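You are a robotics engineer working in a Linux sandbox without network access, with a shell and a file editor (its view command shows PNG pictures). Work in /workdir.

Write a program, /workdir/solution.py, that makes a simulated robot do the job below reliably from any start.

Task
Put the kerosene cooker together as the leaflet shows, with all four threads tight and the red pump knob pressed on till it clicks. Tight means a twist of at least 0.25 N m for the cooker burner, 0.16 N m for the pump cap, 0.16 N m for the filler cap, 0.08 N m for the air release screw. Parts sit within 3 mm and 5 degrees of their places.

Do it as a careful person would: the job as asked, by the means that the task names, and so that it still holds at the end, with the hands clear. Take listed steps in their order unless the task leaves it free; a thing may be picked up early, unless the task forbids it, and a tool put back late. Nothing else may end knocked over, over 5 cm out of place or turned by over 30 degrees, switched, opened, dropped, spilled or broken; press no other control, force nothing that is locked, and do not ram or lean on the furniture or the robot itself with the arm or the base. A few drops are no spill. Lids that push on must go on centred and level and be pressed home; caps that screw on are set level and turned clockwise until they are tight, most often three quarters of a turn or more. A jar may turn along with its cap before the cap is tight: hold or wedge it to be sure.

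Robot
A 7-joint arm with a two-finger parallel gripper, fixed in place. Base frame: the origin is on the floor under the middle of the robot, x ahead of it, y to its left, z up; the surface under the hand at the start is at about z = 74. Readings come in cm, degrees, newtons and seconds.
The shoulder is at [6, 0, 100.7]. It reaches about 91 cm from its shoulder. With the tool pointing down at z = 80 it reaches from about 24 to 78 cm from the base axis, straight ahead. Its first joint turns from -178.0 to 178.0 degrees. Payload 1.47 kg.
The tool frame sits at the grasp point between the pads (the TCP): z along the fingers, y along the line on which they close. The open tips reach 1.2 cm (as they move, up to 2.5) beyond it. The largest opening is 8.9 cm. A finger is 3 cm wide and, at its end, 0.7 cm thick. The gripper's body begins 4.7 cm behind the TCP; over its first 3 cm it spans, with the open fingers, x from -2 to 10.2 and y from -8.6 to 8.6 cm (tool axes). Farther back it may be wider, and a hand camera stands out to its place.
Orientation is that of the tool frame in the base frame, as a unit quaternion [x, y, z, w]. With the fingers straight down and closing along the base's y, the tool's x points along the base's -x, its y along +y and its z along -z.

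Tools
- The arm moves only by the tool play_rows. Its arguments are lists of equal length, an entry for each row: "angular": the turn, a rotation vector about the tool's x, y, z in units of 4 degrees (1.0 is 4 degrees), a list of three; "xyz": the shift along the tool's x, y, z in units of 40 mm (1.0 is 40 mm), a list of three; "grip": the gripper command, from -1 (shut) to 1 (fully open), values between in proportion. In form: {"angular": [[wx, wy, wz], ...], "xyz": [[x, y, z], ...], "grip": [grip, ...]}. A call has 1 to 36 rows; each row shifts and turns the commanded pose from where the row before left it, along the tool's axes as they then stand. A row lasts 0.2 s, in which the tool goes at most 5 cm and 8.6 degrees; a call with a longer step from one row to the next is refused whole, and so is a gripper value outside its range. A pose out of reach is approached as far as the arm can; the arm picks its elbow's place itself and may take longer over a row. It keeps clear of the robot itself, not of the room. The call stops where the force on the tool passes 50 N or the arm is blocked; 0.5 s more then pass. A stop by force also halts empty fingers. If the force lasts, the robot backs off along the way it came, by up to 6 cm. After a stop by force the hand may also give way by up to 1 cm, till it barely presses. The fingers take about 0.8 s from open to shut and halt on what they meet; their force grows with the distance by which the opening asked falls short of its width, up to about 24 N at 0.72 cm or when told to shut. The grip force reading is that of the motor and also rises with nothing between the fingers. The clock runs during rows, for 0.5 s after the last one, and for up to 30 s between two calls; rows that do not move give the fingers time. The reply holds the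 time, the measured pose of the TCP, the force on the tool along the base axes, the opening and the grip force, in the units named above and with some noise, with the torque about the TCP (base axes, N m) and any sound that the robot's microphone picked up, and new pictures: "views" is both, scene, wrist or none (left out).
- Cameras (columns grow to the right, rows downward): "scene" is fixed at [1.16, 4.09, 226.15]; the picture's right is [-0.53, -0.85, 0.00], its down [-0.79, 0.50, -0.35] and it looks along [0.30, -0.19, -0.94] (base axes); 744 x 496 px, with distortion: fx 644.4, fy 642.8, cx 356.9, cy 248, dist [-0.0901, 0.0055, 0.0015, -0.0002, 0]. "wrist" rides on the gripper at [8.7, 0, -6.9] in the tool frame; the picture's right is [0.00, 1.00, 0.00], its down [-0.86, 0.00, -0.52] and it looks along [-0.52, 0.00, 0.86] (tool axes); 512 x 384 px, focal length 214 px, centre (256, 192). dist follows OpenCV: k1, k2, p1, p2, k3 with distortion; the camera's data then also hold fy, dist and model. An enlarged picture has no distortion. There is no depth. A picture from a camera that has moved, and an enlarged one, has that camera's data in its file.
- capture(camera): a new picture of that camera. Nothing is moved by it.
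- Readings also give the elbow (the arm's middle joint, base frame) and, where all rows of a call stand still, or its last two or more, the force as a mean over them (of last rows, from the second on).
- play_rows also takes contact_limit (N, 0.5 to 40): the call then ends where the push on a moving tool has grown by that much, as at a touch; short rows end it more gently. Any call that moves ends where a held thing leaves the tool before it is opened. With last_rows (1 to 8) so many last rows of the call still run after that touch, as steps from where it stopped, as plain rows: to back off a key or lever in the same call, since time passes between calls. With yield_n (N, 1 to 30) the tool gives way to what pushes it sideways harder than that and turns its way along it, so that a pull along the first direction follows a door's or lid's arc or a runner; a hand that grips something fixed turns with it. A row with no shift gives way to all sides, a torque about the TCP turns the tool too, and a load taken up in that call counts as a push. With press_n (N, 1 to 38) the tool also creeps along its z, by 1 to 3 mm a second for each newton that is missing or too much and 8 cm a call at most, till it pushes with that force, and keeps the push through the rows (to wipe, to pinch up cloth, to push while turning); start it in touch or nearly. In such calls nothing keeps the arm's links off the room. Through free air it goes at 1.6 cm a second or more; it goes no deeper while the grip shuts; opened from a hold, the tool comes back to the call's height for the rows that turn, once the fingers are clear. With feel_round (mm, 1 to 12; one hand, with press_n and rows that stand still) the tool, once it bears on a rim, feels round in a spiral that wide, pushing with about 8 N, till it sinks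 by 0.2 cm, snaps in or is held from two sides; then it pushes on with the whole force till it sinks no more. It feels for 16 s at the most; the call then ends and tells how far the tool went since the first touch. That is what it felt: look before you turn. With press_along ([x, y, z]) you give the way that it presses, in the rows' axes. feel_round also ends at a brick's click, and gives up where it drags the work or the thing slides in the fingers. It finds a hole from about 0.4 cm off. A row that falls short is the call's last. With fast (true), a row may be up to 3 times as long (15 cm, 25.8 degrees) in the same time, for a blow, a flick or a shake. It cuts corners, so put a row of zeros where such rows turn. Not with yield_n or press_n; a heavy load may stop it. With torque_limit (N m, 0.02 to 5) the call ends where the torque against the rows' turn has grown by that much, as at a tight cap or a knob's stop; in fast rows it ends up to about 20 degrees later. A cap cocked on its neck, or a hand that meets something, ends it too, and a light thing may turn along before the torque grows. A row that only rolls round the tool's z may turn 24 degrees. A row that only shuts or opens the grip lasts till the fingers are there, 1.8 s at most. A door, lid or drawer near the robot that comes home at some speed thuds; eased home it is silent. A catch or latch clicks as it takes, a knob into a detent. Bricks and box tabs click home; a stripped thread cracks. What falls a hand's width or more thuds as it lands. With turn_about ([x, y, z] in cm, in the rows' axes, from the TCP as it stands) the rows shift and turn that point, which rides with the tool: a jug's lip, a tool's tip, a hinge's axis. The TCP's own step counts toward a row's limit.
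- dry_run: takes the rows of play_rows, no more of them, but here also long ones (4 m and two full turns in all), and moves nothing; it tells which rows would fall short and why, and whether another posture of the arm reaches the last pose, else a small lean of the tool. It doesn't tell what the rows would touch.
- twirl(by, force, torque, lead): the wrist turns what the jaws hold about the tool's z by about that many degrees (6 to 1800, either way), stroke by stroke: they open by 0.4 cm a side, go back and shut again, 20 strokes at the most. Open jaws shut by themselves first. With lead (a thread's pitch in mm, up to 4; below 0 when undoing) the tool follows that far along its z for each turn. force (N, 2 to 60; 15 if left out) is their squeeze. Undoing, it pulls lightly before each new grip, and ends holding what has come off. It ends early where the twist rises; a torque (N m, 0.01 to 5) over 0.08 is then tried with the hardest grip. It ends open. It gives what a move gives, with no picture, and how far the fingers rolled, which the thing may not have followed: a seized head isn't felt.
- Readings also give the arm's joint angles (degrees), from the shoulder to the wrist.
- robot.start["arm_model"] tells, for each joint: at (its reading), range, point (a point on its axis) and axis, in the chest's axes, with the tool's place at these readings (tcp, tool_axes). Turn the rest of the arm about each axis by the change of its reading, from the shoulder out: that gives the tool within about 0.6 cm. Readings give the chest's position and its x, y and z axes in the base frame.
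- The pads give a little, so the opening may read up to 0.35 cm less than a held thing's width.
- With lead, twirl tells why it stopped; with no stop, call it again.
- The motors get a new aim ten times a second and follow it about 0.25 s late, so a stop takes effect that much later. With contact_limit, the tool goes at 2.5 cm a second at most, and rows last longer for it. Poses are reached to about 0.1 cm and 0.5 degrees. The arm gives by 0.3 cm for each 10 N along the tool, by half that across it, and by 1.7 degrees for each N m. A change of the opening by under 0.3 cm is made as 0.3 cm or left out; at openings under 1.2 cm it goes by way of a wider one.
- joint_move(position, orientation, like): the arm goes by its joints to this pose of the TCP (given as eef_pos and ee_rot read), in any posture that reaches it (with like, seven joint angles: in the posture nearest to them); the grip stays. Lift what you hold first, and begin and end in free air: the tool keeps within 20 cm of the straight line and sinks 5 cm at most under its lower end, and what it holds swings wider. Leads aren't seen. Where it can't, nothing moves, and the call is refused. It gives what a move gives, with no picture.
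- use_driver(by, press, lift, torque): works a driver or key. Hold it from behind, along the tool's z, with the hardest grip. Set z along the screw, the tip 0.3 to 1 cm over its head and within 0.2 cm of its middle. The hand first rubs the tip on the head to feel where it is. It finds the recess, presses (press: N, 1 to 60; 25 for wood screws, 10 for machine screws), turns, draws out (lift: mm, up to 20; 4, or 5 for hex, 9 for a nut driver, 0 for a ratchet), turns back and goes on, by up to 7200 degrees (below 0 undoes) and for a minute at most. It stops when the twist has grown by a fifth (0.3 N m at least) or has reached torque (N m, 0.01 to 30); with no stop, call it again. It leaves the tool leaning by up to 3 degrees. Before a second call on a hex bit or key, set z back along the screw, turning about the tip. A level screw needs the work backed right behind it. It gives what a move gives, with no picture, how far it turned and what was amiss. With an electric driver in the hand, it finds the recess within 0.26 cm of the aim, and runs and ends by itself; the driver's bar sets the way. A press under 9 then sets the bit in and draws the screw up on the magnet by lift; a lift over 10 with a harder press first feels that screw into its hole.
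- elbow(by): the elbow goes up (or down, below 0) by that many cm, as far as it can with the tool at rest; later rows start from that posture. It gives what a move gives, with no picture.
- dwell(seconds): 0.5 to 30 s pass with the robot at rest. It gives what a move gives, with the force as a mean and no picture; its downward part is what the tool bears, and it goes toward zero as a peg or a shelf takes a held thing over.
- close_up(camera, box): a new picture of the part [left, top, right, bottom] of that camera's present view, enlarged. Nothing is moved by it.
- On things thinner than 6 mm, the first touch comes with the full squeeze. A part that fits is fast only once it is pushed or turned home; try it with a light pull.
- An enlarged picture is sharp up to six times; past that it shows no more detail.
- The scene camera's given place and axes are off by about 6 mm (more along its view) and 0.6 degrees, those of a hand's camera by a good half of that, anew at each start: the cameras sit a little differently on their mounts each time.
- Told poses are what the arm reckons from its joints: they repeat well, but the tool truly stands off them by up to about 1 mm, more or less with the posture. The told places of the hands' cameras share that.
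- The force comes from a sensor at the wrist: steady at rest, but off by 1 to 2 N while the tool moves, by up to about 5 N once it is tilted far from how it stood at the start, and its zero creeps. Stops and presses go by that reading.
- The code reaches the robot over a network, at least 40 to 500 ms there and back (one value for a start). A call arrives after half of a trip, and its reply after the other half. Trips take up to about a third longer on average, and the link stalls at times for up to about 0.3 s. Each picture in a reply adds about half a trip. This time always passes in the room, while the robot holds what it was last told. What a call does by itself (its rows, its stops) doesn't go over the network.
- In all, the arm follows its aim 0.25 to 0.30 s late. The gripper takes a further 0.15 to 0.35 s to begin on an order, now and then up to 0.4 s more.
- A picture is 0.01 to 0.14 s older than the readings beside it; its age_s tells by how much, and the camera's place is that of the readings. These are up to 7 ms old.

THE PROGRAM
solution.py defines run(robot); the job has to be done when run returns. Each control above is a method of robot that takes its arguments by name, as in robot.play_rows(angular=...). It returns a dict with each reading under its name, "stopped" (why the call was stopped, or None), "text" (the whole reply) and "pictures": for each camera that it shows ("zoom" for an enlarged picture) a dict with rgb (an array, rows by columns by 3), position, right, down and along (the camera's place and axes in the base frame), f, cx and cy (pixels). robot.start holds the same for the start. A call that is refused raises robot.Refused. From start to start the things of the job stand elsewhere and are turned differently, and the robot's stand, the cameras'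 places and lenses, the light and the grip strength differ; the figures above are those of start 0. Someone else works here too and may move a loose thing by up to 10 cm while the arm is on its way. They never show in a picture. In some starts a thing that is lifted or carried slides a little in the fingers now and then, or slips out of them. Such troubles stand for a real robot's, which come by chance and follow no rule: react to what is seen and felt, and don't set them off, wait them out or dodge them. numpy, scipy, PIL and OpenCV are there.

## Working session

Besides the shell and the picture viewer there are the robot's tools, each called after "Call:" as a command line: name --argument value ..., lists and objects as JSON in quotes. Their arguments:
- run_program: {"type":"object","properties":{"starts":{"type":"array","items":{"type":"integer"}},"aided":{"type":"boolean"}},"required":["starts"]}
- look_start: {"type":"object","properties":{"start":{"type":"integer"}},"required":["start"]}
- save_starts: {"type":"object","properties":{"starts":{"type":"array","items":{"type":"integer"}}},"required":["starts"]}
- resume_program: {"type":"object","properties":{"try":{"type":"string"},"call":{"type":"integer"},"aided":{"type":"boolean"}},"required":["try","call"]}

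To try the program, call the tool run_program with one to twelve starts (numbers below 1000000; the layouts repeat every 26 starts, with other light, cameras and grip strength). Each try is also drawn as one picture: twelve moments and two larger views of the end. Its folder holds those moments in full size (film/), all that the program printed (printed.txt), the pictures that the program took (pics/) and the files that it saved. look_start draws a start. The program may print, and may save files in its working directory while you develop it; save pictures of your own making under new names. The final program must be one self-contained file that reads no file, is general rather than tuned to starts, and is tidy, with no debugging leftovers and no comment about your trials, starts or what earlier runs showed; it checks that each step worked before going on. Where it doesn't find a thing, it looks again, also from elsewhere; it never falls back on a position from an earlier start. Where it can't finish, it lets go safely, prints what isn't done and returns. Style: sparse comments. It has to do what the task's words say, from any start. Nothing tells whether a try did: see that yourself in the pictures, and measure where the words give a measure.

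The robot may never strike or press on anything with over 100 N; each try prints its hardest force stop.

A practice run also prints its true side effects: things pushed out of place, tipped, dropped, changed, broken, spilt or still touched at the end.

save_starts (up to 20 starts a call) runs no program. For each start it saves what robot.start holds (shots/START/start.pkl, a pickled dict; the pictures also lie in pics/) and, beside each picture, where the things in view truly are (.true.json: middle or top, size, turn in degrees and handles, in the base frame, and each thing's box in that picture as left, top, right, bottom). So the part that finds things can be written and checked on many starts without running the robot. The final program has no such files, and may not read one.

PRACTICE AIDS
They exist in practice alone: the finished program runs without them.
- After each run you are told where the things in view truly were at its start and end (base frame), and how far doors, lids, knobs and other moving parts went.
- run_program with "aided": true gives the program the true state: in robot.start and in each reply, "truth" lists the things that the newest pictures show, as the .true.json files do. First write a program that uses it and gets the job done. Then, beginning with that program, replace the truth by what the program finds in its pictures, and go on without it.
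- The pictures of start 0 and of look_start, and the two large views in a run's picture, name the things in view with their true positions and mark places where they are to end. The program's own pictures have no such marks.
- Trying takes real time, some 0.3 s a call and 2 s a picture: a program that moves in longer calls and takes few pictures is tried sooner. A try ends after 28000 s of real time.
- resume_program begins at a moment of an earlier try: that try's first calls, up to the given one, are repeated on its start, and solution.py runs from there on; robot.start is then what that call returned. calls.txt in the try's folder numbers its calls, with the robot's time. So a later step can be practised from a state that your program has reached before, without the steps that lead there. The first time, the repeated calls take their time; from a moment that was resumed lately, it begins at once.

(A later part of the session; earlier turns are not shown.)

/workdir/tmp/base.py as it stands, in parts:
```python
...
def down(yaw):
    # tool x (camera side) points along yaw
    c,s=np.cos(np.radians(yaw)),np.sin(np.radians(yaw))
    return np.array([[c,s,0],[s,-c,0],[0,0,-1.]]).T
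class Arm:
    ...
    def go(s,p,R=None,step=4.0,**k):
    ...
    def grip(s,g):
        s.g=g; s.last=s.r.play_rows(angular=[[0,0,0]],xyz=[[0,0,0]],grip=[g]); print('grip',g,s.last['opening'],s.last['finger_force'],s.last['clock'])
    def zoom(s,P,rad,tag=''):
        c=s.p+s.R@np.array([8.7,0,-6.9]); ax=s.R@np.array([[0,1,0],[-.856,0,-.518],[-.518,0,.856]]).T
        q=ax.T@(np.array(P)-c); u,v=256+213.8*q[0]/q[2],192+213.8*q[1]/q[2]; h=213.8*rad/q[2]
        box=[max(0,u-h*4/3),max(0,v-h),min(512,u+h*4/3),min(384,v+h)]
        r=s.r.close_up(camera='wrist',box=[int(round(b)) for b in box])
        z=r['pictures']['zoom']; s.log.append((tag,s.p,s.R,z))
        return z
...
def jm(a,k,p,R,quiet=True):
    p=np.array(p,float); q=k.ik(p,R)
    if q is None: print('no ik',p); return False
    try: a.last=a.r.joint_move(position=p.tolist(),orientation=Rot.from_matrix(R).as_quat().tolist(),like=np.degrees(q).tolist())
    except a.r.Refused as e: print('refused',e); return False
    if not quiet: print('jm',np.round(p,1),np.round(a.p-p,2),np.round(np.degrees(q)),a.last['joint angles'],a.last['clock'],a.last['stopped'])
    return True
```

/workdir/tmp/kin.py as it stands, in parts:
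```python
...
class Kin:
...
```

Call:
run_program --starts '[4]' --aided true

```text
start 4: the program ran to its end; ended at 100 s after 120 calls; force stops 0; side effects: none; picture: runs/006_start4/film.png
truly, at the start (base frame, cm): kerosene cooker body middle [49.1, -1.7, 80.1], turned -85.0 degrees; spirit cup middle [51.7, 44.7, 74.7], turned 56.0 degrees; inner burner cap middle [30.2, 31.3, 75.2], turned -7.0 degrees; outer burner cap middle [33.8, -3.0, 75.6], turned -61.0 degrees; wind ring middle [38.3, 31.7, 75.3], turned -106.0 degrees; cooker leg middle [49.4, 36.1, 81.6], turned -92.0 degrees; cooker leg middle [49.2, 30.8, 81.6], turned -92.0 degrees; cooker leg middle [49.0, 25.4, 81.6], turned -92.0 degrees; cooker leg middle [48.8, 20.1, 81.6], turned -92.0 degrees; pan support middle [54.6, -35.5, 75.0], turned 178.0 degrees; pump plunger middle [39.8, -25.6, 79.5], turned -123.0 degrees; cooker burner middle [63.7, 37.2, 76.9], turned 97.0 degrees; pump cap middle [28.8, -21.5, 74.7], turned 158.0 degrees; pump knob middle [32.5, -43.6, 75.0], turned -6.0 degrees; filler cap middle [40.1, -55.8, 74.8], turned 152.0 degrees; air release screw middle [38.3, -36.2, 74.7], turned -90.0 degrees
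truly, at the end (base frame, cm): kerosene cooker body middle [49.1, -1.7, 80.1], turned -85.0 degrees; spirit cup middle [51.7, 44.7, 74.7], turned 56.0 degrees; inner burner cap middle [30.2, 31.3, 75.2], turned -7.0 degrees; outer burner cap middle [33.8, -3.0, 75.6], turned -61.0 degrees; wind ring middle [38.3, 31.7, 75.3], turned -106.0 degrees; cooker leg middle [49.4, 36.1, 81.6], turned -92.0 degrees; cooker leg middle [49.2, 30.8, 81.6], turned -92.0 degrees; cooker leg middle [49.0, 25.4, 81.6], turned -92.0 degrees; cooker leg middle [48.8, 20.1, 81.6], turned -92.0 degrees; pan support middle [54.6, -35.5, 75.0], turned 178.0 degrees; pump plunger middle [39.8, -25.6, 79.5], turned -123.0 degrees; cooker burner middle [63.7, 37.2, 76.9], turned 97.0 degrees; pump cap middle [28.8, -21.5, 74.7], turned 158.0 degrees; pump knob middle [32.5, -43.6, 75.0], turned -6.0 degrees; filler cap middle [40.1, -55.8, 74.8], turned 152.0 degrees; air release screw middle [38.3, -36.2, 74.7], turned -90.0 degrees
, -0.02, 107.99] [-0.23  0.23 -0.23] [0.2, -0.4, 0.0]
[0, 0.05, 0] 23.1 [50.02, -0.14, 108.01] [-0.23  0.23 -0.23] [0.0, -0.1, -0.1]
   dwell 24.3 [50.02, -0.12, 108.01] [-0.23  0.23 -0.23] [0.1, -0.1, -0.1]
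[0, -0.05, 0] 25.2 [50.04, -0.04, 108.0] [-0.23  0.23 -0.34] [0.1, -0.4, -0.1]
   dwell 26.4 [50.05, -0.01, 108.0] [-0.23  0.23 -0.23] [-0.1, -0.3, -0.3]
[0, -0.05, 0] 27.3 [50.05, -0.01, 108.0] [-0.23  0.23 -0.23] [-0.1, -0.5, -0.3]
   dwell 28.6 [50.05, -0.01, 108.0] [-0.23  0.23 -0.23] [0.0, -0.4, -0.3]
[0, 3, 0] 29.5 [50.06, -3.01, 108.0] [-0.11  0.23 -0.23] [0.2, 0.1, 0.0]
   dwell 30.7 [50.02, -2.97, 108.0] [-0.23  0.23 -0.23] [0.2, -0.1, -0.1]
[0, 0, 0] 31.6 [50.02, -2.97, 108.0] [-0.23  0.23 -0.23] [0.1, -0.1, -0.2]
   dwell 32.8 [50.02, -2.97, 108.0] [-0.23  0.23 -0.23] [0.2, 0.0, -0.1]
[0, 0, 3] 33.7 [50.06, -2.99, 105.02] [-0.23  0.23 -0.23] [-0.1, -0.3, 0.5]
   dwell 34.8 [50.04, -2.98, 104.99] [-0.23  0.23 -0.23] [-0.2, -0.3, 0.3]
[0, 0, 0] 35.7 [50.04, -2.98, 104.99] [-0.23  0.23 -0.23] [-0.1, -0.1, 0.3]
   dwell 36.9 [50.04, -2.98, 104.99] [-0.23  0.23 -0.23] [-0.3, -0.2, 0.3]
jm [44.  0. 96.] [ 0.05  0.07 -0.03] [ -0. -17.   0. 135.  -0.  61.  -0.] [-1.2, -16.6, 1.1, 135.3, 0.7, 61.3, -0.8] 38.3 None
jm [45.  0. 96.] [ 0.01 -0.01  0.04] [ -0. -15.   0. 133.  -0.  61. -90.] [0.5, -14.8, -0.4, 133.5, -0.2, 61.2, -90.0] 44.7 None
jm [45.  0. 96.] [ 0.02 -0.02  0.02] [ -0. -15.   0. 133.  -0.  61.  90.] [-1.6, -14.8, 1.4, 133.5, 0.5, 61.2, 89.4] 53.0 None
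jm [42.  0. 96.] [-0.01 -0.04  0.04] [  -0.  -21.    0.  139.   -0.   62. -150.] [3.2, -21.0, -3.0, 139.0, -1.2, 61.7, -148.9] 62.6 None
jm [55.  4. 96.] [0.   0.05 0.03] [  5.   5.  -0. 113.  -0.  63. 155.] [-0.5, 4.7, 5.5, 112.5, -0.6, 62.9, 155.2] 73.3 None
valve -105 is not a number from 0 to 384
jm [54. -8. 96.] [ 0.02 -0.05  0.03] [ -9.   4.  -0. 114.  -0.  63.  -9.] [-12.2, 3.7, 2.7, 113.8, -0.3, 62.5, -9.2] 81.3 None
jm [ 50. -12.  96.] [0.01 0.   0.01] [ -15.   -2.    0.  120.   -0.   62. -105.] [-15.2, -2.1, 0.1, 120.5, -0.2, 61.5, -105.0] 88.1 None
riser -39 is not a number from 0 to 384
s0 -180 is not a number from 0 to 384
s1 -220 is not a number from 0 to 384
jm [45. 14. 96.] [-0.04  0.    0.03] [ 20. -10.   0. 129.  -0.  61. 110.] [16.3, -10.1, 3.4, 129.0, 0.4, 61.0, 109.4] 96.9 None
s2 -25 is not a number from 0 to 384
s3 -4 is not a number from 0 to 384
valve -601 is not a number from 0 to 384
fill -551 is not a number from 0 to 384
pump -505 is not a number from 0 to 384
```

```bash
cd /workdir; cut -c1-230 runs/006*/printed.txt
```

```text
[ 0.34202014  0.         -0.93969262]
jm [ 50.   0. 108.] [ 0.05  0.04 -0.02] [ -0.  -8.   0. 107.  -0.  81.  -0.] [-1.2, -7.3, 1.2, 106.4, -0.1, 81.1, 0.2] 3.9 None
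clock: 3.9
eef_pos: [50.05, 0.04, 107.98]
ee_rot: [1.0, -0.001, -0.002, 0.002]
wrist_force: [-0.3, -0.6, 0.2]
moment: [0.09, -0.04, -0.01]
opening: 8.89
finger_force: 0.0
joint angles: [-1.2, -7.3, 1.2, 106.4, -0.1, 81.1, 0.2]
elbow: [7.49, 0.09, 130.4]
chest position: [0.01, -0.01, 100.7]
chest axes: [[1.0, 0.0, 0.0], [0.0, 1.0, 0.0], [0.0, 0.0, 1.0]]
dwell 5.1 [50.05, 0.01, 107.99] [-0.23  0.23 -0.23] [-0.3, -0.6, 0.3]
dwell 6.2 [50.05, 0.01, 107.99] [-0.23  0.23 -0.23] [-0.3, -0.5, 0.1]
dwell 7.4 [50.05, 0.01, 107.99] [-0.23  0.23 -0.23] [-0.3, -0.6, 0.2]
[0.1, 0, 0] 8.3 [50.05, 0.01, 107.99] [-0.23  0.23 -0.23] [-0.2, -0.6, 0.2]
   dwell 9.5 [50.05, 0.01, 107.99] [-0.23  0.23 -0.23] [-0.3, -0.5, 0.1]
[0.1, 0, 0] 10.6 [50.15, -0.03, 108.01] [-0.23  0.23 -0.23] [-0.4, -0.2, 0.1]
   dwell 11.7 [50.14, -0.03, 108.01] [-0.23  0.23 -0.23] [-0.3, -0.4, 0.1]
[0, 0, 0] 12.7 [50.15, -0.03, 108.01] [-0.23  0.23 -0.23] [-0.4, -0.3, 0.2]
   dwell 13.9 [50.14, -0.03, 108.01] [-0.23  0.23 -0.23] [-0.3, -0.4, 0.1]
[-0.1, 0, 0] 14.8 [50.15, -0.03, 108.01] [-0.23  0.23 -0.23] [-0.4, -0.3, 0.2]
   dwell 15.9 [50.14, -0.03, 108.01] [-0.23  0.23 -0.23] [-0.5, -0.4, 0.1]
[-0.03, 0, 0] 16.8 [50.05, -0.02, 108.0] [-0.23  0.11 -0.23] [0.0, -0.4, -0.1]
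   dwell 18.0 [50.06, -0.02, 107.99] [-0.23  0.23 -0.23] [0.2, -0.5, -0.1]
[-0.03, 0, 0] 18.9 [50.06, -0.02, 107.99] [-0.23  0.23 -0.23] [0.1, -0.4, -0.1]
   dwell 20.1 [50.06, -0.02, 107.99] [-0.23  0.23 -0.23] [0.2, -0.4, 0.0]
[0, 0.05, 0] 21.0 [50.06, -0.02, 107.99] [-0.23  0.23 -0.23] [0.2, -0.4, 0.1]
   dwell 22.2 [50.06, -0.02, 107.99] [-0.23  0.23 -0.23] [0.2, -0.4, 0.0]
[0, 0.05, 0] 23.1 [50.02, -0.14, 108.01] [-0.23  0.23 -0.23] [0.0, -0.1, -0.1]
   dwell 24.3 [50.02, -0.12, 108.01] [-0.23  0.23 -0.23] [0.1, -0.1, -0.1]
[0, -0.05, 0] 25.2 [50.04, -0.04, 108.0] [-0.23  0.23 -0.34] [0.1, -0.4, -0.1]
   dwell 26.4 [50.05, -0.01, 108.0] [-0.23  0.23 -0.23] [-0.1, -0.3, -0.3]
[0, -0.05, 0] 27.3 [50.05, -0.01, 108.0] [-0.23  0.23 -0.23] [-0.1, -0.5, -0.3]
   dwell 28.6 [50.05, -0.01, 108.0] [-0.23  0.23 -0.23] [0.0, -0.4, -0.3]
[0, 3, 0] 29.5 [50.06, -3.01, 108.0] [-0.11  0.23 -0.23] [0.2, 0.1, 0.0]
   dwell 30.7 [50.02, -2.97, 108.0] [-0.23  0.23 -0.23] [0.2, -0.1, -0.1]
[0, 0, 0] 31.6 [50.02, -2.97, 108.0] [-0.23  0.23 -0.23] [0.1, -0.1, -0.2]
   dwell 32.8 [50.02, -2.97, 108.0] [-0.23  0.23 -0.23] [0.2, 0.0, -0.1]
[0, 0, 3] 33.7 [50.06, -2.99, 105.02] [-0.23  0.23 -0.23] [-0.1, -0.3, 0.5]
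   dwell 34.8 [50.04, -2.98, 104.99] [-0.23  0.23 -0.23] [-0.2, -0.3, 0.3]
[0, 0, 0] 35.7 [50.04, -2.98, 104.99] [-0.23  0.23 -0.23] [-0.1, -0.1, 0.3]
   dwell 36.9 [50.04, -2.98, 104.99] [-0.23  0.23 -0.23] [-0.3, -0.2, 0.3]
jm [44.  0. 96.] [ 0.05  0.07 -0.03] [ -0. -17.   0. 135.  -0.  61.  -0.] [-1.2, -16.6, 1.1, 135.3, 0.7, 61.3, -0.8] 38.3 None
jm [45.  0. 96.] [ 0.01 -0.01  0.04] [ -0. -15.   0. 133.  -0.  61. -90.] [0.5, -14.8, -0.4, 133.5, -0.2, 61.2, -90.0] 44.7 None
jm [45.  0. 96.] [ 0.02 -0.02  0.02] [ -0. -15.   0. 133.  -0.  61.  90.] [-1.6, -14.8, 1.4, 133.5, 0.5, 61.2, 89.4] 53.0 None
jm [42.  0. 96.] [-0.01 -0.04  0.04] [  -0.  -21.    0.  139.   -0.   62. -150.] [3.2, -21.0, -3.0, 139.0, -1.2, 61.7, -148.9] 62.6 None
jm [55.  4. 96.] [0.   0.05 0.03] [  5.   5.  -0. 113.  -0.  63. 155.] [-0.5, 4.7, 5.5, 112.5, -0.6, 62.9, 155.2] 73.3 None
valve -105 is not a number from 0 to 384
jm [54. -8. 96.] [ 0.02 -0.05  0.03] [ -9.   4.  -0. 114.  -0.  63.  -9.] [-12.2, 3.7, 2.7, 113.8, -0.3, 62.5, -9.2] 81.3 None
jm [ 50. -12.  96.] [0.01 0.   0.01] [ -15.   -2.    0.  120.   -0.   62. -105.] [-15.2, -2.1, 0.1, 120.5, -0.2, 61.5, -105.0] 88.1 None
riser -39 is not a number from 0 to 384
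s0 -180 is not a number from 0 to 384
s1 -220 is not a number from 0 to 384
jm [45. 14. 96.] [-0.04  0.    0.03] [ 20. -10.   0. 129.  -0.  61. 110.] [16.3, -10.1, 3.4, 129.0, 0.4, 61.0, 109.4] 96.9 None
s2 -25 is not a number from 0 to 384
s3 -4 is not a number from 0 to 384
valve -601 is not a number from 0 to 384
fill -551 is not a number from 0 to 384
pump -505 is not a number from 0 to 384
```

```bash
cd /workdir; cat > tmp/showlog.py <<'E'
import sys,pickle,cv2,numpy as np
L=pickle.load(open(sys.argv[1],'rb')); cols=int(sys.argv[2]); w=int(sys.argv[3]); idx=eval(sys.argv[4]) if len(sys.argv)>4 else range(len(L))
T=[]
for i in idx:
    t=cv2.resize(L[i][3]['rgb'][:,:,::-1],(w,w*3//4),interpolation=cv2.INTER_AREA if w<512 else cv2.INTER_CUBIC).copy(); cv2.putText(t,f'{i} {L[i][0]}',(3,14),0,0.5,(0,255,255),1); T.append(t)
while len(T)%cols: T.append(np.zeros_like(T[0]))
cv2.imwrite('tmp/a.png',np.vstack([np.hstack(T[r:r+cols]) for r in range(0,len(T),cols)]))
E
python3 tmp/showlog.py runs/006*/log.pkl 4 440 "[0,1,2,4,6,7,8,9,10,15,16,17]"
```

```text
(no output)
```

View /workdir/tmp/a.png

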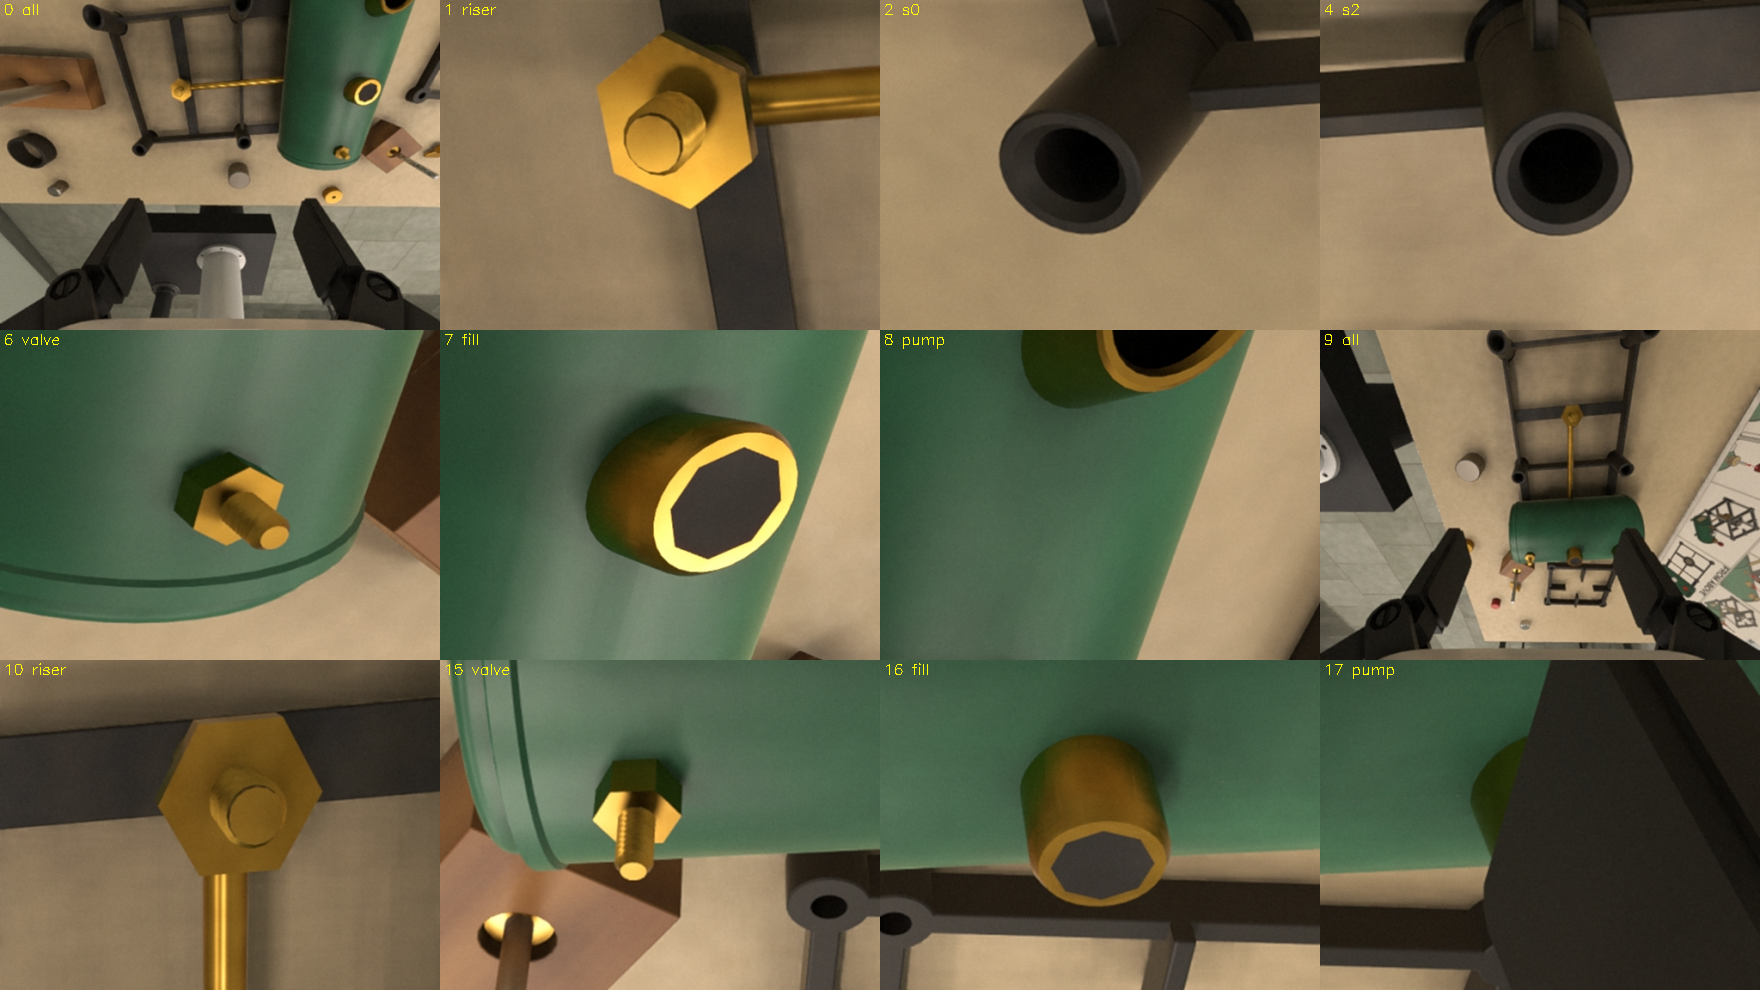

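```bash
cd /workdir
cat > tmp/vis.py <<'E'
import numpy as np, cv2
from scipy.spatial.transform import Rotation as Rot
from scipy.optimize import least_squares
class View:
    def __init__(s,pic):
        s.rgb=pic['rgb']; s.img=cv2.GaussianBlur(np.sqrt(pic['rgb'].astype(np.float32)+4),(0,0),1.0)
        s.c0=np.array(pic['position'],float); s.A0=Rot.from_matrix(np.array([pic['right'],pic['down'],pic['along']]).T).as_matrix()
        s.f=pic['f']; s.pp=np.array([pic['cx'],pic['cy']])-0.5; s.fix(np.zeros(6))
    def fix(s,h):
        s.c=s.c0+s.A0@h[:3]; s.A=s.A0@Rot.from_rotvec(np.radians(h[3:])).as_matrix()
    def proj(s,P):
        q=(P-s.c)@s.A; return s.f*q[...,:2]/q[...,2:]+s.pp
    def ray(s,uv): 
        uv=np.asarray(uv,float); return np.concatenate([(uv-s.pp)/s.f,np.ones(uv.shape[:-1]+(1,))],-1)@s.A.T
    def drop(s,uv,z):
        d=s.ray(uv); return s.c+d*((z-s.c[2])/d[...,2:])
    def ortho(s,c,half,res,src=None):
        n=int(half/res); g=np.arange(-n,n+1)*res
        P=np.stack(np.broadcast_arrays(c[0]+g[None,:],c[1]+g[:,None],c[2]),-1); uv=s.proj(P).astype(np.float32)
        return cv2.remap(s.img if src is None else src,uv[...,0],uv[...,1],cv2.INTER_LINEAR,borderMode=cv2.BORDER_REPLICATE)
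def tensor(im,soft=0.15):
    gx=cv2.Sobel(im,cv2.CV_32F,1,0)/8; gy=cv2.Sobel(im,cv2.CV_32F,0,1)/8
    a=(gx*gx-gy*gy).sum(2); b=(2*gx*gy).sum(2); m=(gx*gx+gy*gy).sum(2)+soft**2
    return a/m,b/m
def circ(c,r,n=72):
    t=np.arange(n)*2*np.pi/n; 
    return np.array(c)+r*np.c_[np.cos(t),np.sin(t),0*t],np.c_[-np.sin(t),np.cos(t),0*t]
def findcirc(v,c,radii,half=1.0,res=0.02):
    H=half+max(radii)+0.1; a,b=tensor(v.ortho(c,H,res)); out=[]
    for r in radii:
        n=int(r/res)+2; k=np.zeros((2,2*n+1,2*n+1),np.float32); t=np.arange(360)*np.pi/180
        i,j=np.round(n+r/res*np.sin(t)).astype(int),np.round(n+r/res*np.cos(t)).astype(int)
        np.add.at(k[0],(i,j),np.cos(2*t)/360); np.add.at(k[1],(i,j),np.sin(2*t)/360)
        S=cv2.filter2D(a,-1,k[0])+cv2.filter2D(b,-1,k[1]); m=S.shape[0]//2; w=int(half/res); S=S[m-w:m+w+1,m-w:m+w+1]
        i,j=np.unravel_index(S.argmax(),S.shape); out.append((S.max(),r,np.array(c)+[(j-w)*res,(i-w)*res,0]))
    return out
def edges(v,P,T,w):
    uv=v.proj(P); t=v.proj(P+0.01*T)-uv; t/=np.linalg.norm(t,axis=1)[:,None]; n=np.c_[t[:,1],-t[:,0]]
    o=np.arange(-w-1.5,w+1.6,0.5); q=(uv[:,None]+o[None,:,None]*n[:,None]).astype(np.float32)
    S=cv2.remap(v.img,q[...,0],q[...,1],cv2.INTER_LINEAR,borderMode=cv2.BORDER_REPLICATE)
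    g=np.linalg.norm(S[:,2:]-S[:,:-2],axis=2); o=o[1:-1]
    pk=(g[:,1:-1]>=g[:,2:])&(g[:,1:-1]>g[:,:-2]); sc=np.where(pk,g[:,1:-1]*np.exp(-0.5*(o[1:-1]/w)**2),0)
    i=sc.argmax(1)+1; r=np.arange(len(P)); a,b,c=g[r,i-1],g[r,i],g[r,i+1]
    d=o[i]+0.25*(a-c)/np.minimum(a-2*b+c,-1e-6)
    h,wd=v.img.shape[:2]; ok=(sc.max(1)>0.08)&(uv[:,0]>3)&(uv[:,0]<wd-4)&(uv[:,1]>3)&(uv[:,1]<h-4)
    return uv+d[:,None]*n,n,ok,b
def draw(v,P,col=(0,255,255),im=None,k=1):
    im=cv2.resize(v.rgb[:,:,::-1],None,fx=k,fy=k,interpolation=cv2.INTER_CUBIC) if im is None else im
    for u in v.proj(P):
        if np.all(np.abs(u)<3000): cv2.circle(im,tuple(np.round((u+.5)*k-.5).astype(int)),0,col,1)
    return im
def sheet(ims,cols,w,out='tmp/a.png'):
    T=[cv2.resize(i,(w,w*ims[0].shape[0]//ims[0].shape[1]),interpolation=cv2.INTER_AREA) for i in ims]
    while len(T)%cols: T.append(np.zeros_like(T[0]))
    cv2.imwrite(out,np.vstack([np.hstack(T[r:r+cols]) for r in range(0,len(T),cols)]))
E
cat > tmp/meas1.py <<'E'
import sys,pickle,glob; sys.path.insert(0,'tmp')
from vis import *
L=pickle.load(open('runs/006_start4/log.pkl','rb'))
Rb=Rot.from_euler('z',-85,degrees=True).as_matrix(); o=np.array([49.1,-1.7,74])
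F={'riser':[-6.8,0,6],'s0':[-14.3,-7.5,4],'s1':[-14.3,7.5,4],'s2':[.7,-7.5,4],'s3':[.7,7.5,4],'valve':[10.3,-6,11.5],'fill':[10.3,0,11.5],'pump':[10.3,6,11.5]}
RR={'riser':(.28,.45),'valve':(.15,.28),'fill':(.9,1.25),'pump':(1.0,1.3)}
obs=[]
for i,(n,p,R,pic) in enumerate(L):
    if n=='all': continue
    v=View(pic); lo,hi=RR.get(n,(.85,1.25))
    s,r,c=max(findcirc(v,o+Rb@F[n],np.arange(lo,hi,.02),half=1.8),key=lambda x:x[0])
    uv=v.proj(c)
    if s>0.55 and 0<uv[0]<512 and 0<uv[1]<384: obs.append((i,n,v,uv,r,c))
names=list(F)
def res(x):
    out=[]
    for i,n,v,uv,r,c in obs:
        v.fix(x[:6]); P=o+Rb@x[6+3*names.index(n):][:3]; out.append((v.proj(P)-uv)*np.linalg.norm(P-v.c)/v.f)
    return np.r_[np.concatenate(out),x[:3]*0.02,x[3:6]*0.02]
x=least_squares(res,np.r_[np.zeros(6),np.ravel([F[n] for n in names])],loss='soft_l1',f_scale=0.1).x
x=least_squares(res,x,loss='cauchy',f_scale=0.04).x
print(np.round(x[:6],3)); e=np.linalg.norm(res(x)[:-6].reshape(-1,2),axis=1)
for j,n in enumerate(names):
    P=x[6+3*j:][:3]
    print(n,np.round(P,2),[(round(float(ee),2),round(float(ob[4]*(ob[2].c[2]-74-P[2])/(ob[2].c[2]-ob[5][2])),2)) for ee,ob in zip(e,obs) if ob[1]==n])
pickle.dump(x,open('tmp/x1.pkl','wb'))
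E
python3 tmp/meas1.py
```

```text
[-0.083  0.192  0.324 -0.005 -0.336 -0.045]
riser [-6.76  0.14  7.05] [(0.02, 0.38), (0.01, 0.38), (0.04, 0.38), (0.01, 0.4), (0.04, 0.42), (0.01, 0.38), (0.01, 0.38)]
s0 [-14.33  -7.33   5.25] [(0.02, 1.05), (0.01, 0.83), (0.05, 1.05), (0.01, 1.05), (0.01, 1.05), (0.01, 1.05), (0.02, 0.85)]
s1 [-14.23   7.69   5.29] [(0.01, 1.05), (0.06, 1.05), (0.0, 1.05), (0.01, 1.05), (0.02, 1.03), (0.01, 1.05)]
s2 [ 0.7  -7.4   5.36] [(0.02, 0.82), (0.0, 0.82), (0.04, 0.82), (0.02, 0.82), (0.01, 0.82), (0.03, 0.82)]
s3 [0.79 7.6  5.33] [(0.0, 1.05), (0.05, 1.05), (0.02, 1.05), (0.0, 0.82), (0.03, 0.82), (0.01, 0.84)]
valve [10.4  -6.6  12.39] [(0.05, 0.2), (0.02, 0.2), (1.27, 0.2), (0.01, 0.2), (0.01, 0.2)]
fill [10.44 -0.39 12.29] [(0.04, 1.01), (0.01, 0.99), (0.03, 0.99), (0.02, 0.99), (0.0, 0.99)]
pump [10.46  6.   12.38] [(0.03, 1.04), (0.04, 1.2), (0.02, 1.04), (0.01, 1.21)]
```

```bash
cd /workdir; python3 - <<'E'
import json,collections
S=collections.defaultdict(set)
for s in range(26):
    for c in ('scene','wrist'):
        for t in json.load(open(f'shots/{s}/pics/000_{c}.true.json'))['things']: S[t['name']].add((tuple(t['size']),tuple(t['foot_top_z'])))
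for k,v in S.items(): print(k,v)
E
cat tmp/kin.py tmp/base.py > solution.py; cat >> solution.py <<'E'
def run(robot):
    a=Arm(robot); k=Kin(robot.start)
    T={t['name']:t for t in robot.start['truth']}
    sc=robot.start['pictures']['scene']
    def szoom(P,rad,tag):
        q=np.array([sc['right'],sc['down'],sc['along']])@(np.array(P)-sc['position']); u,v=sc['cx']+sc['f']*q[0]/q[2],sc['cy']+sc['f']*q[1]/q[2]; h=sc['f']*rad/q[2]
        r=robot.close_up(camera='scene',box=[max(0,u-1.5*h),max(0,v-h),min(744,u+1.5*h),min(496,v+h)]); a.log.append((tag,a.p,a.R,r['pictures']['zoom']))
    def still(): a.last=robot.dwell(seconds=0.7)
    # tool level, camera to the side
    R=np.array([[0,1,0],[0,0,1],[1,0,0.]]).T
    jm(a,k,[75,0,120],R,False)
    for g in (1,-0.3,-1):
        a.grip(g); szoom(a.p-5*R[:,2],13,'side')
    szoom(a.p-20*R[:,2],28,'side')
    R=np.array([[0,0,1],[0,-1,0],[1,0,0.]]).T
    jm(a,k,[75,0,120],R,False)
    for g in (-1,-0.3,0.3,1):
        a.grip(g); szoom(a.p-5*R[:,2],13,'top')
    szoom(a.p-20*R[:,2],28,'top')
    jm(a,k,[50,0,108],down(0))
    C={n:np.array(t['centre']) for n,t in T.items()}
    C.update({'leg':np.array([49.4,36.1,87.5]),'pump cap':np.array([28.8,-21.5,74.7]),'air release screw':np.array([38.3,-36.2,74.7]),'pump plunger':np.array([39.8,-25.6,79.5]),'pan support':np.array([54.6,-35.5,75]),'spirit cup':np.array([51.7,44.7,74.7])})
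    for n,rad in (('cooker burner',4),('spirit cup',3.5),('wind ring',3.5),('inner burner cap',2.2),('leg',2.5),('outer burner cap',3),('pump cap',2.4),('pump plunger',6.5),('air release screw',2.2),('pump knob',2.2),('filler cap',2.4),('pan support',11)):
        c=C[n]; az=np.degrees(np.arctan2(c[1],c[0]-6))
        for yaw,d,z in ((az+90,-4,93),(az-90,10,92),(az-20 if n in ('cooker burner','spirit cup','leg') else az+130,-2,92)):
            R=down(yaw); p=np.r_[c[:2]+d*R[:2,0],z+(4 if n in('leg','pan support') else 0)]
            if n=='cooker burner' and d==10: p=np.r_[c[:2]+12*R[:2,0],82]; jm(a,k,p+[0,0,12],R)
            if jm(a,k,p,R): still(); a.zoom(c,rad,n)
            if p[2]<90: a.go(p+[0,0,12])
        if n in('leg','outer burner cap'): a.go(a.p+[0,0,8])
    pickle.dump(a.log,open('log.pkl','wb'))
E

```

```text
kerosene cooker body {((30.9, 19.4, 12.2), (74.0, 86.2))}
spirit cup {((5.4, 5.4, 1.4), (74.0, 75.4))}
inner burner cap {((2.4, 2.4, 2.5), (74.0, 76.5))}
outer burner cap {((3.8, 3.8, 3.2), (74.0, 77.2))}
wind ring {((5.6, 5.5, 2.6), (74.0, 76.6))}
cooker leg {((1.2, 1.2, 14.1), (74.6, 88.7))}
pan support {((17.2, 17.1, 2.0), (74.0, 76.0))}
cooker burner {((5.8, 5.8, 5.8), (74.0, 79.8))}
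pump knob {((2.6, 2.6, 1.9), (74.0, 75.9))}
filler cap {((3.2, 3.2, 1.6), (74.0, 75.6))}
air release screw {((3.0, 1.7, 2.6), (73.4, 76.0))}
wooden leg holder {((21.0, 6.0, 3.6), (74.0, 77.6))}
pump plunger {((1.7, 1.7, 9.8), (74.6, 84.4))}
pump cap {((3.2, 3.2, 1.5), (74.0, 75.5))}
```

Call:
run_program --starts '[4]' --aided true

```text
start 4: the program ran to its end; ended at 218 s after 131 calls; force stops 0; side effects: none; picture: runs/007_start4/film.png
truly, at the start (base frame, cm): kerosene cooker body middle [49.1, -1.7, 80.1], turned -85.0 degrees; spirit cup middle [51.7, 44.7, 74.7], turned 56.0 degrees; inner burner cap middle [30.2, 31.3, 75.2], turned -7.0 degrees; outer burner cap middle [33.8, -3.0, 75.6], turned -61.0 degrees; wind ring middle [38.3, 31.7, 75.3], turned -106.0 degrees; cooker leg middle [49.4, 36.1, 81.6], turned -92.0 degrees; cooker leg middle [49.2, 30.8, 81.6], turned -92.0 degrees; cooker leg middle [49.0, 25.4, 81.6], turned -92.0 degrees; cooker leg middle [48.8, 20.1, 81.6], turned -92.0 degrees; pan support middle [54.6, -35.5, 75.0], turned 178.0 degrees; pump plunger middle [39.8, -25.6, 79.5], turned -123.0 degrees; cooker burner middle [63.7, 37.2, 76.9], turned 97.0 degrees; pump cap middle [28.8, -21.5, 74.7], turned 158.0 degrees; pump knob middle [32.5, -43.6, 75.0], turned -6.0 degrees; filler cap middle [40.1, -55.8, 74.8], turned 152.0 degrees; air release screw middle [38.3, -36.2, 74.7], turned -90.0 degrees
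truly, at the end (base frame, cm): kerosene cooker body middle [49.1, -1.7, 80.1], turned -85.0 degrees; spirit cup middle [51.7, 44.7, 74.7], turned 56.0 degrees; inner burner cap middle [30.2, 31.3, 75.2], turned -7.0 degrees; outer burner cap middle [33.8, -3.0, 75.6], turned -61.0 degrees; wind ring middle [38.3, 31.7, 75.3], turned -106.0 degrees; cooker leg middle [49.4, 36.1, 81.6], turned -92.0 degrees; cooker leg middle [49.2, 30.8, 81.6], turned -92.0 degrees; cooker leg middle [49.0, 25.4, 81.6], turned -92.0 degrees; cooker leg middle [48.8, 20.1, 81.6], turned -92.0 degrees; pan support middle [54.6, -35.5, 75.0], turned 178.0 degrees; pump plunger middle [39.8, -25.6, 79.5], turned -123.0 degrees; cooker burner middle [63.7, 37.2, 76.9], turned 97.0 degrees; pump cap middle [28.8, -21.5, 74.7], turned 158.0 degrees; pump knob middle [32.5, -43.6, 75.0], turned -6.0 degrees; filler cap middle [40.1, -55.8, 74.8], turned 152.0 degrees; air release screw middle [38.3, -36.2, 74.7], turned -90.0 degrees
jm [ 75.   0. 120.] [0.01 0.07 0.01] [ -0.  15.  -0. 113.   0. -38. -90.] [-46.7, 11.7, 49.8, 97.6, -170.7, 15.9, 72.1] 4.2 None
grip 1 8.89 0.1 5.1
grip -0.3 3.13 0.0 7.3
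grip -1 0.0 20.4 8.8
jm [ 75.   0. 120.] [-0.04  0.03  0.11] [ -0.  15.  -0. 113.   0. -38.  -0.] [53.5, 56.6, -96.5, 106.0, -31.3, -53.4, 85.7] 13.8 None
grip -1 0.0 20.6 14.7
grip -0.3 3.1 0.0 16.5
grip 0.3 5.8 0.1 18.0
grip 1 8.89 0.2 19.8
go [70.2  27.11 94.  ] err [-0.06  0.05 -0.15] 0.11 None [23.1, 57.5, -0.5, 34.5, 0.6, 87.9, 79.9] 37.9
go [ 47.52  35.4  103.98] err [-0.01  0.01  0.08] 0.23 None [39.9, 13.4, 0.7, 88.1, -0.1, 78.7, 20.9] 104.7
go [34.9  -4.68 99.98] err [-0.02  0.07  0.  ] 0.23 None [-8.5, -37.0, -0.4, 144.0, -0.4, 72.8, -132.6] 122.9
```

```bash
cd /workdir; python3 tmp/showlog.py runs/007*/log.pkl 3 620 "range(9)"
```

```text
(no output)
```

View /workdir/tmp/a.png

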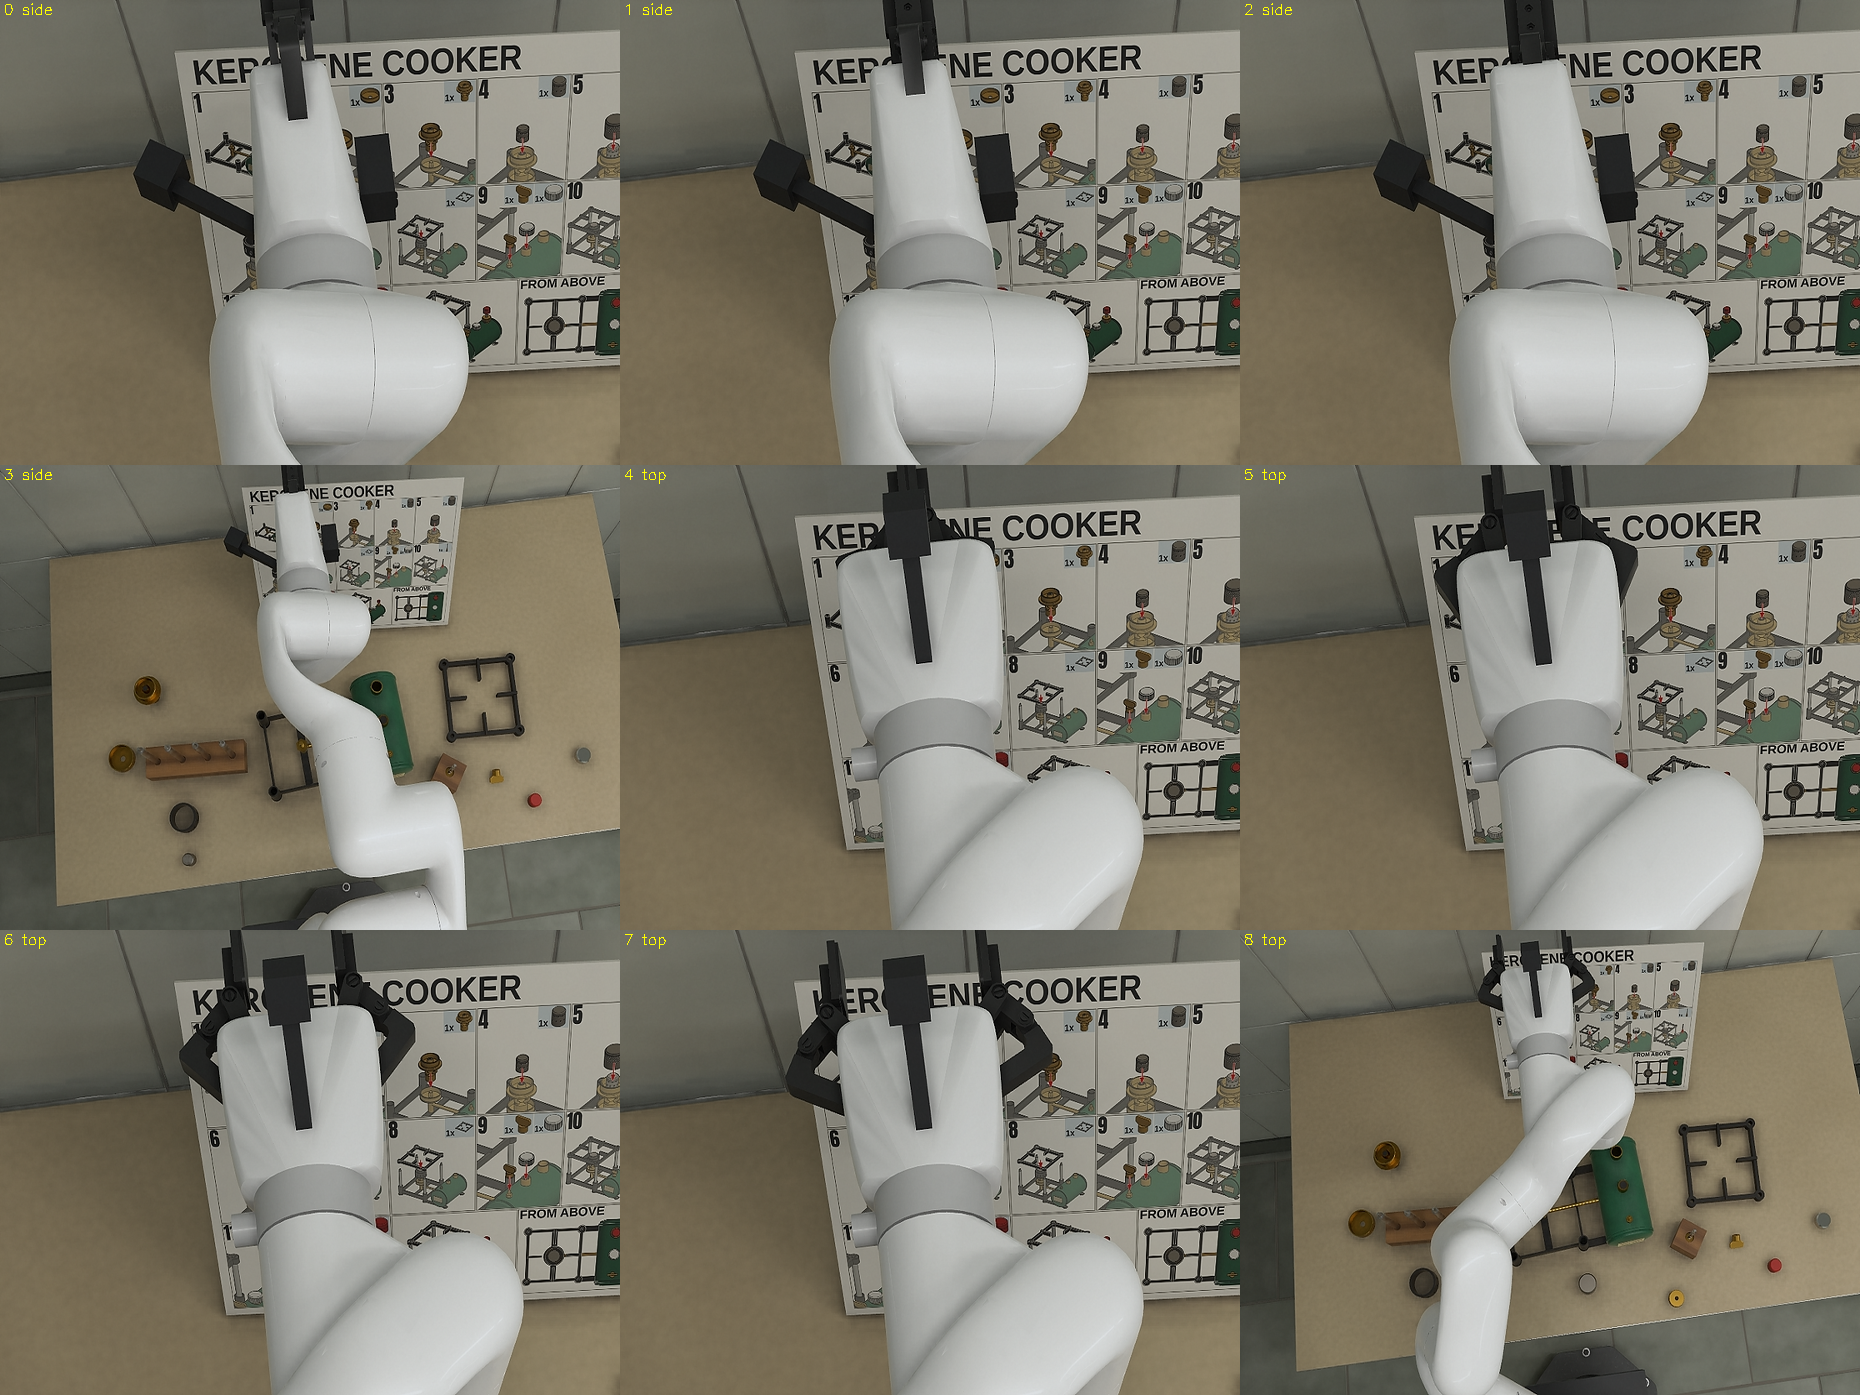

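```bash
cd /workdir; python3 tmp/showlog.py runs/007*/log.pkl 6 330 "range(9,45)"
```

```text
(no output)
```

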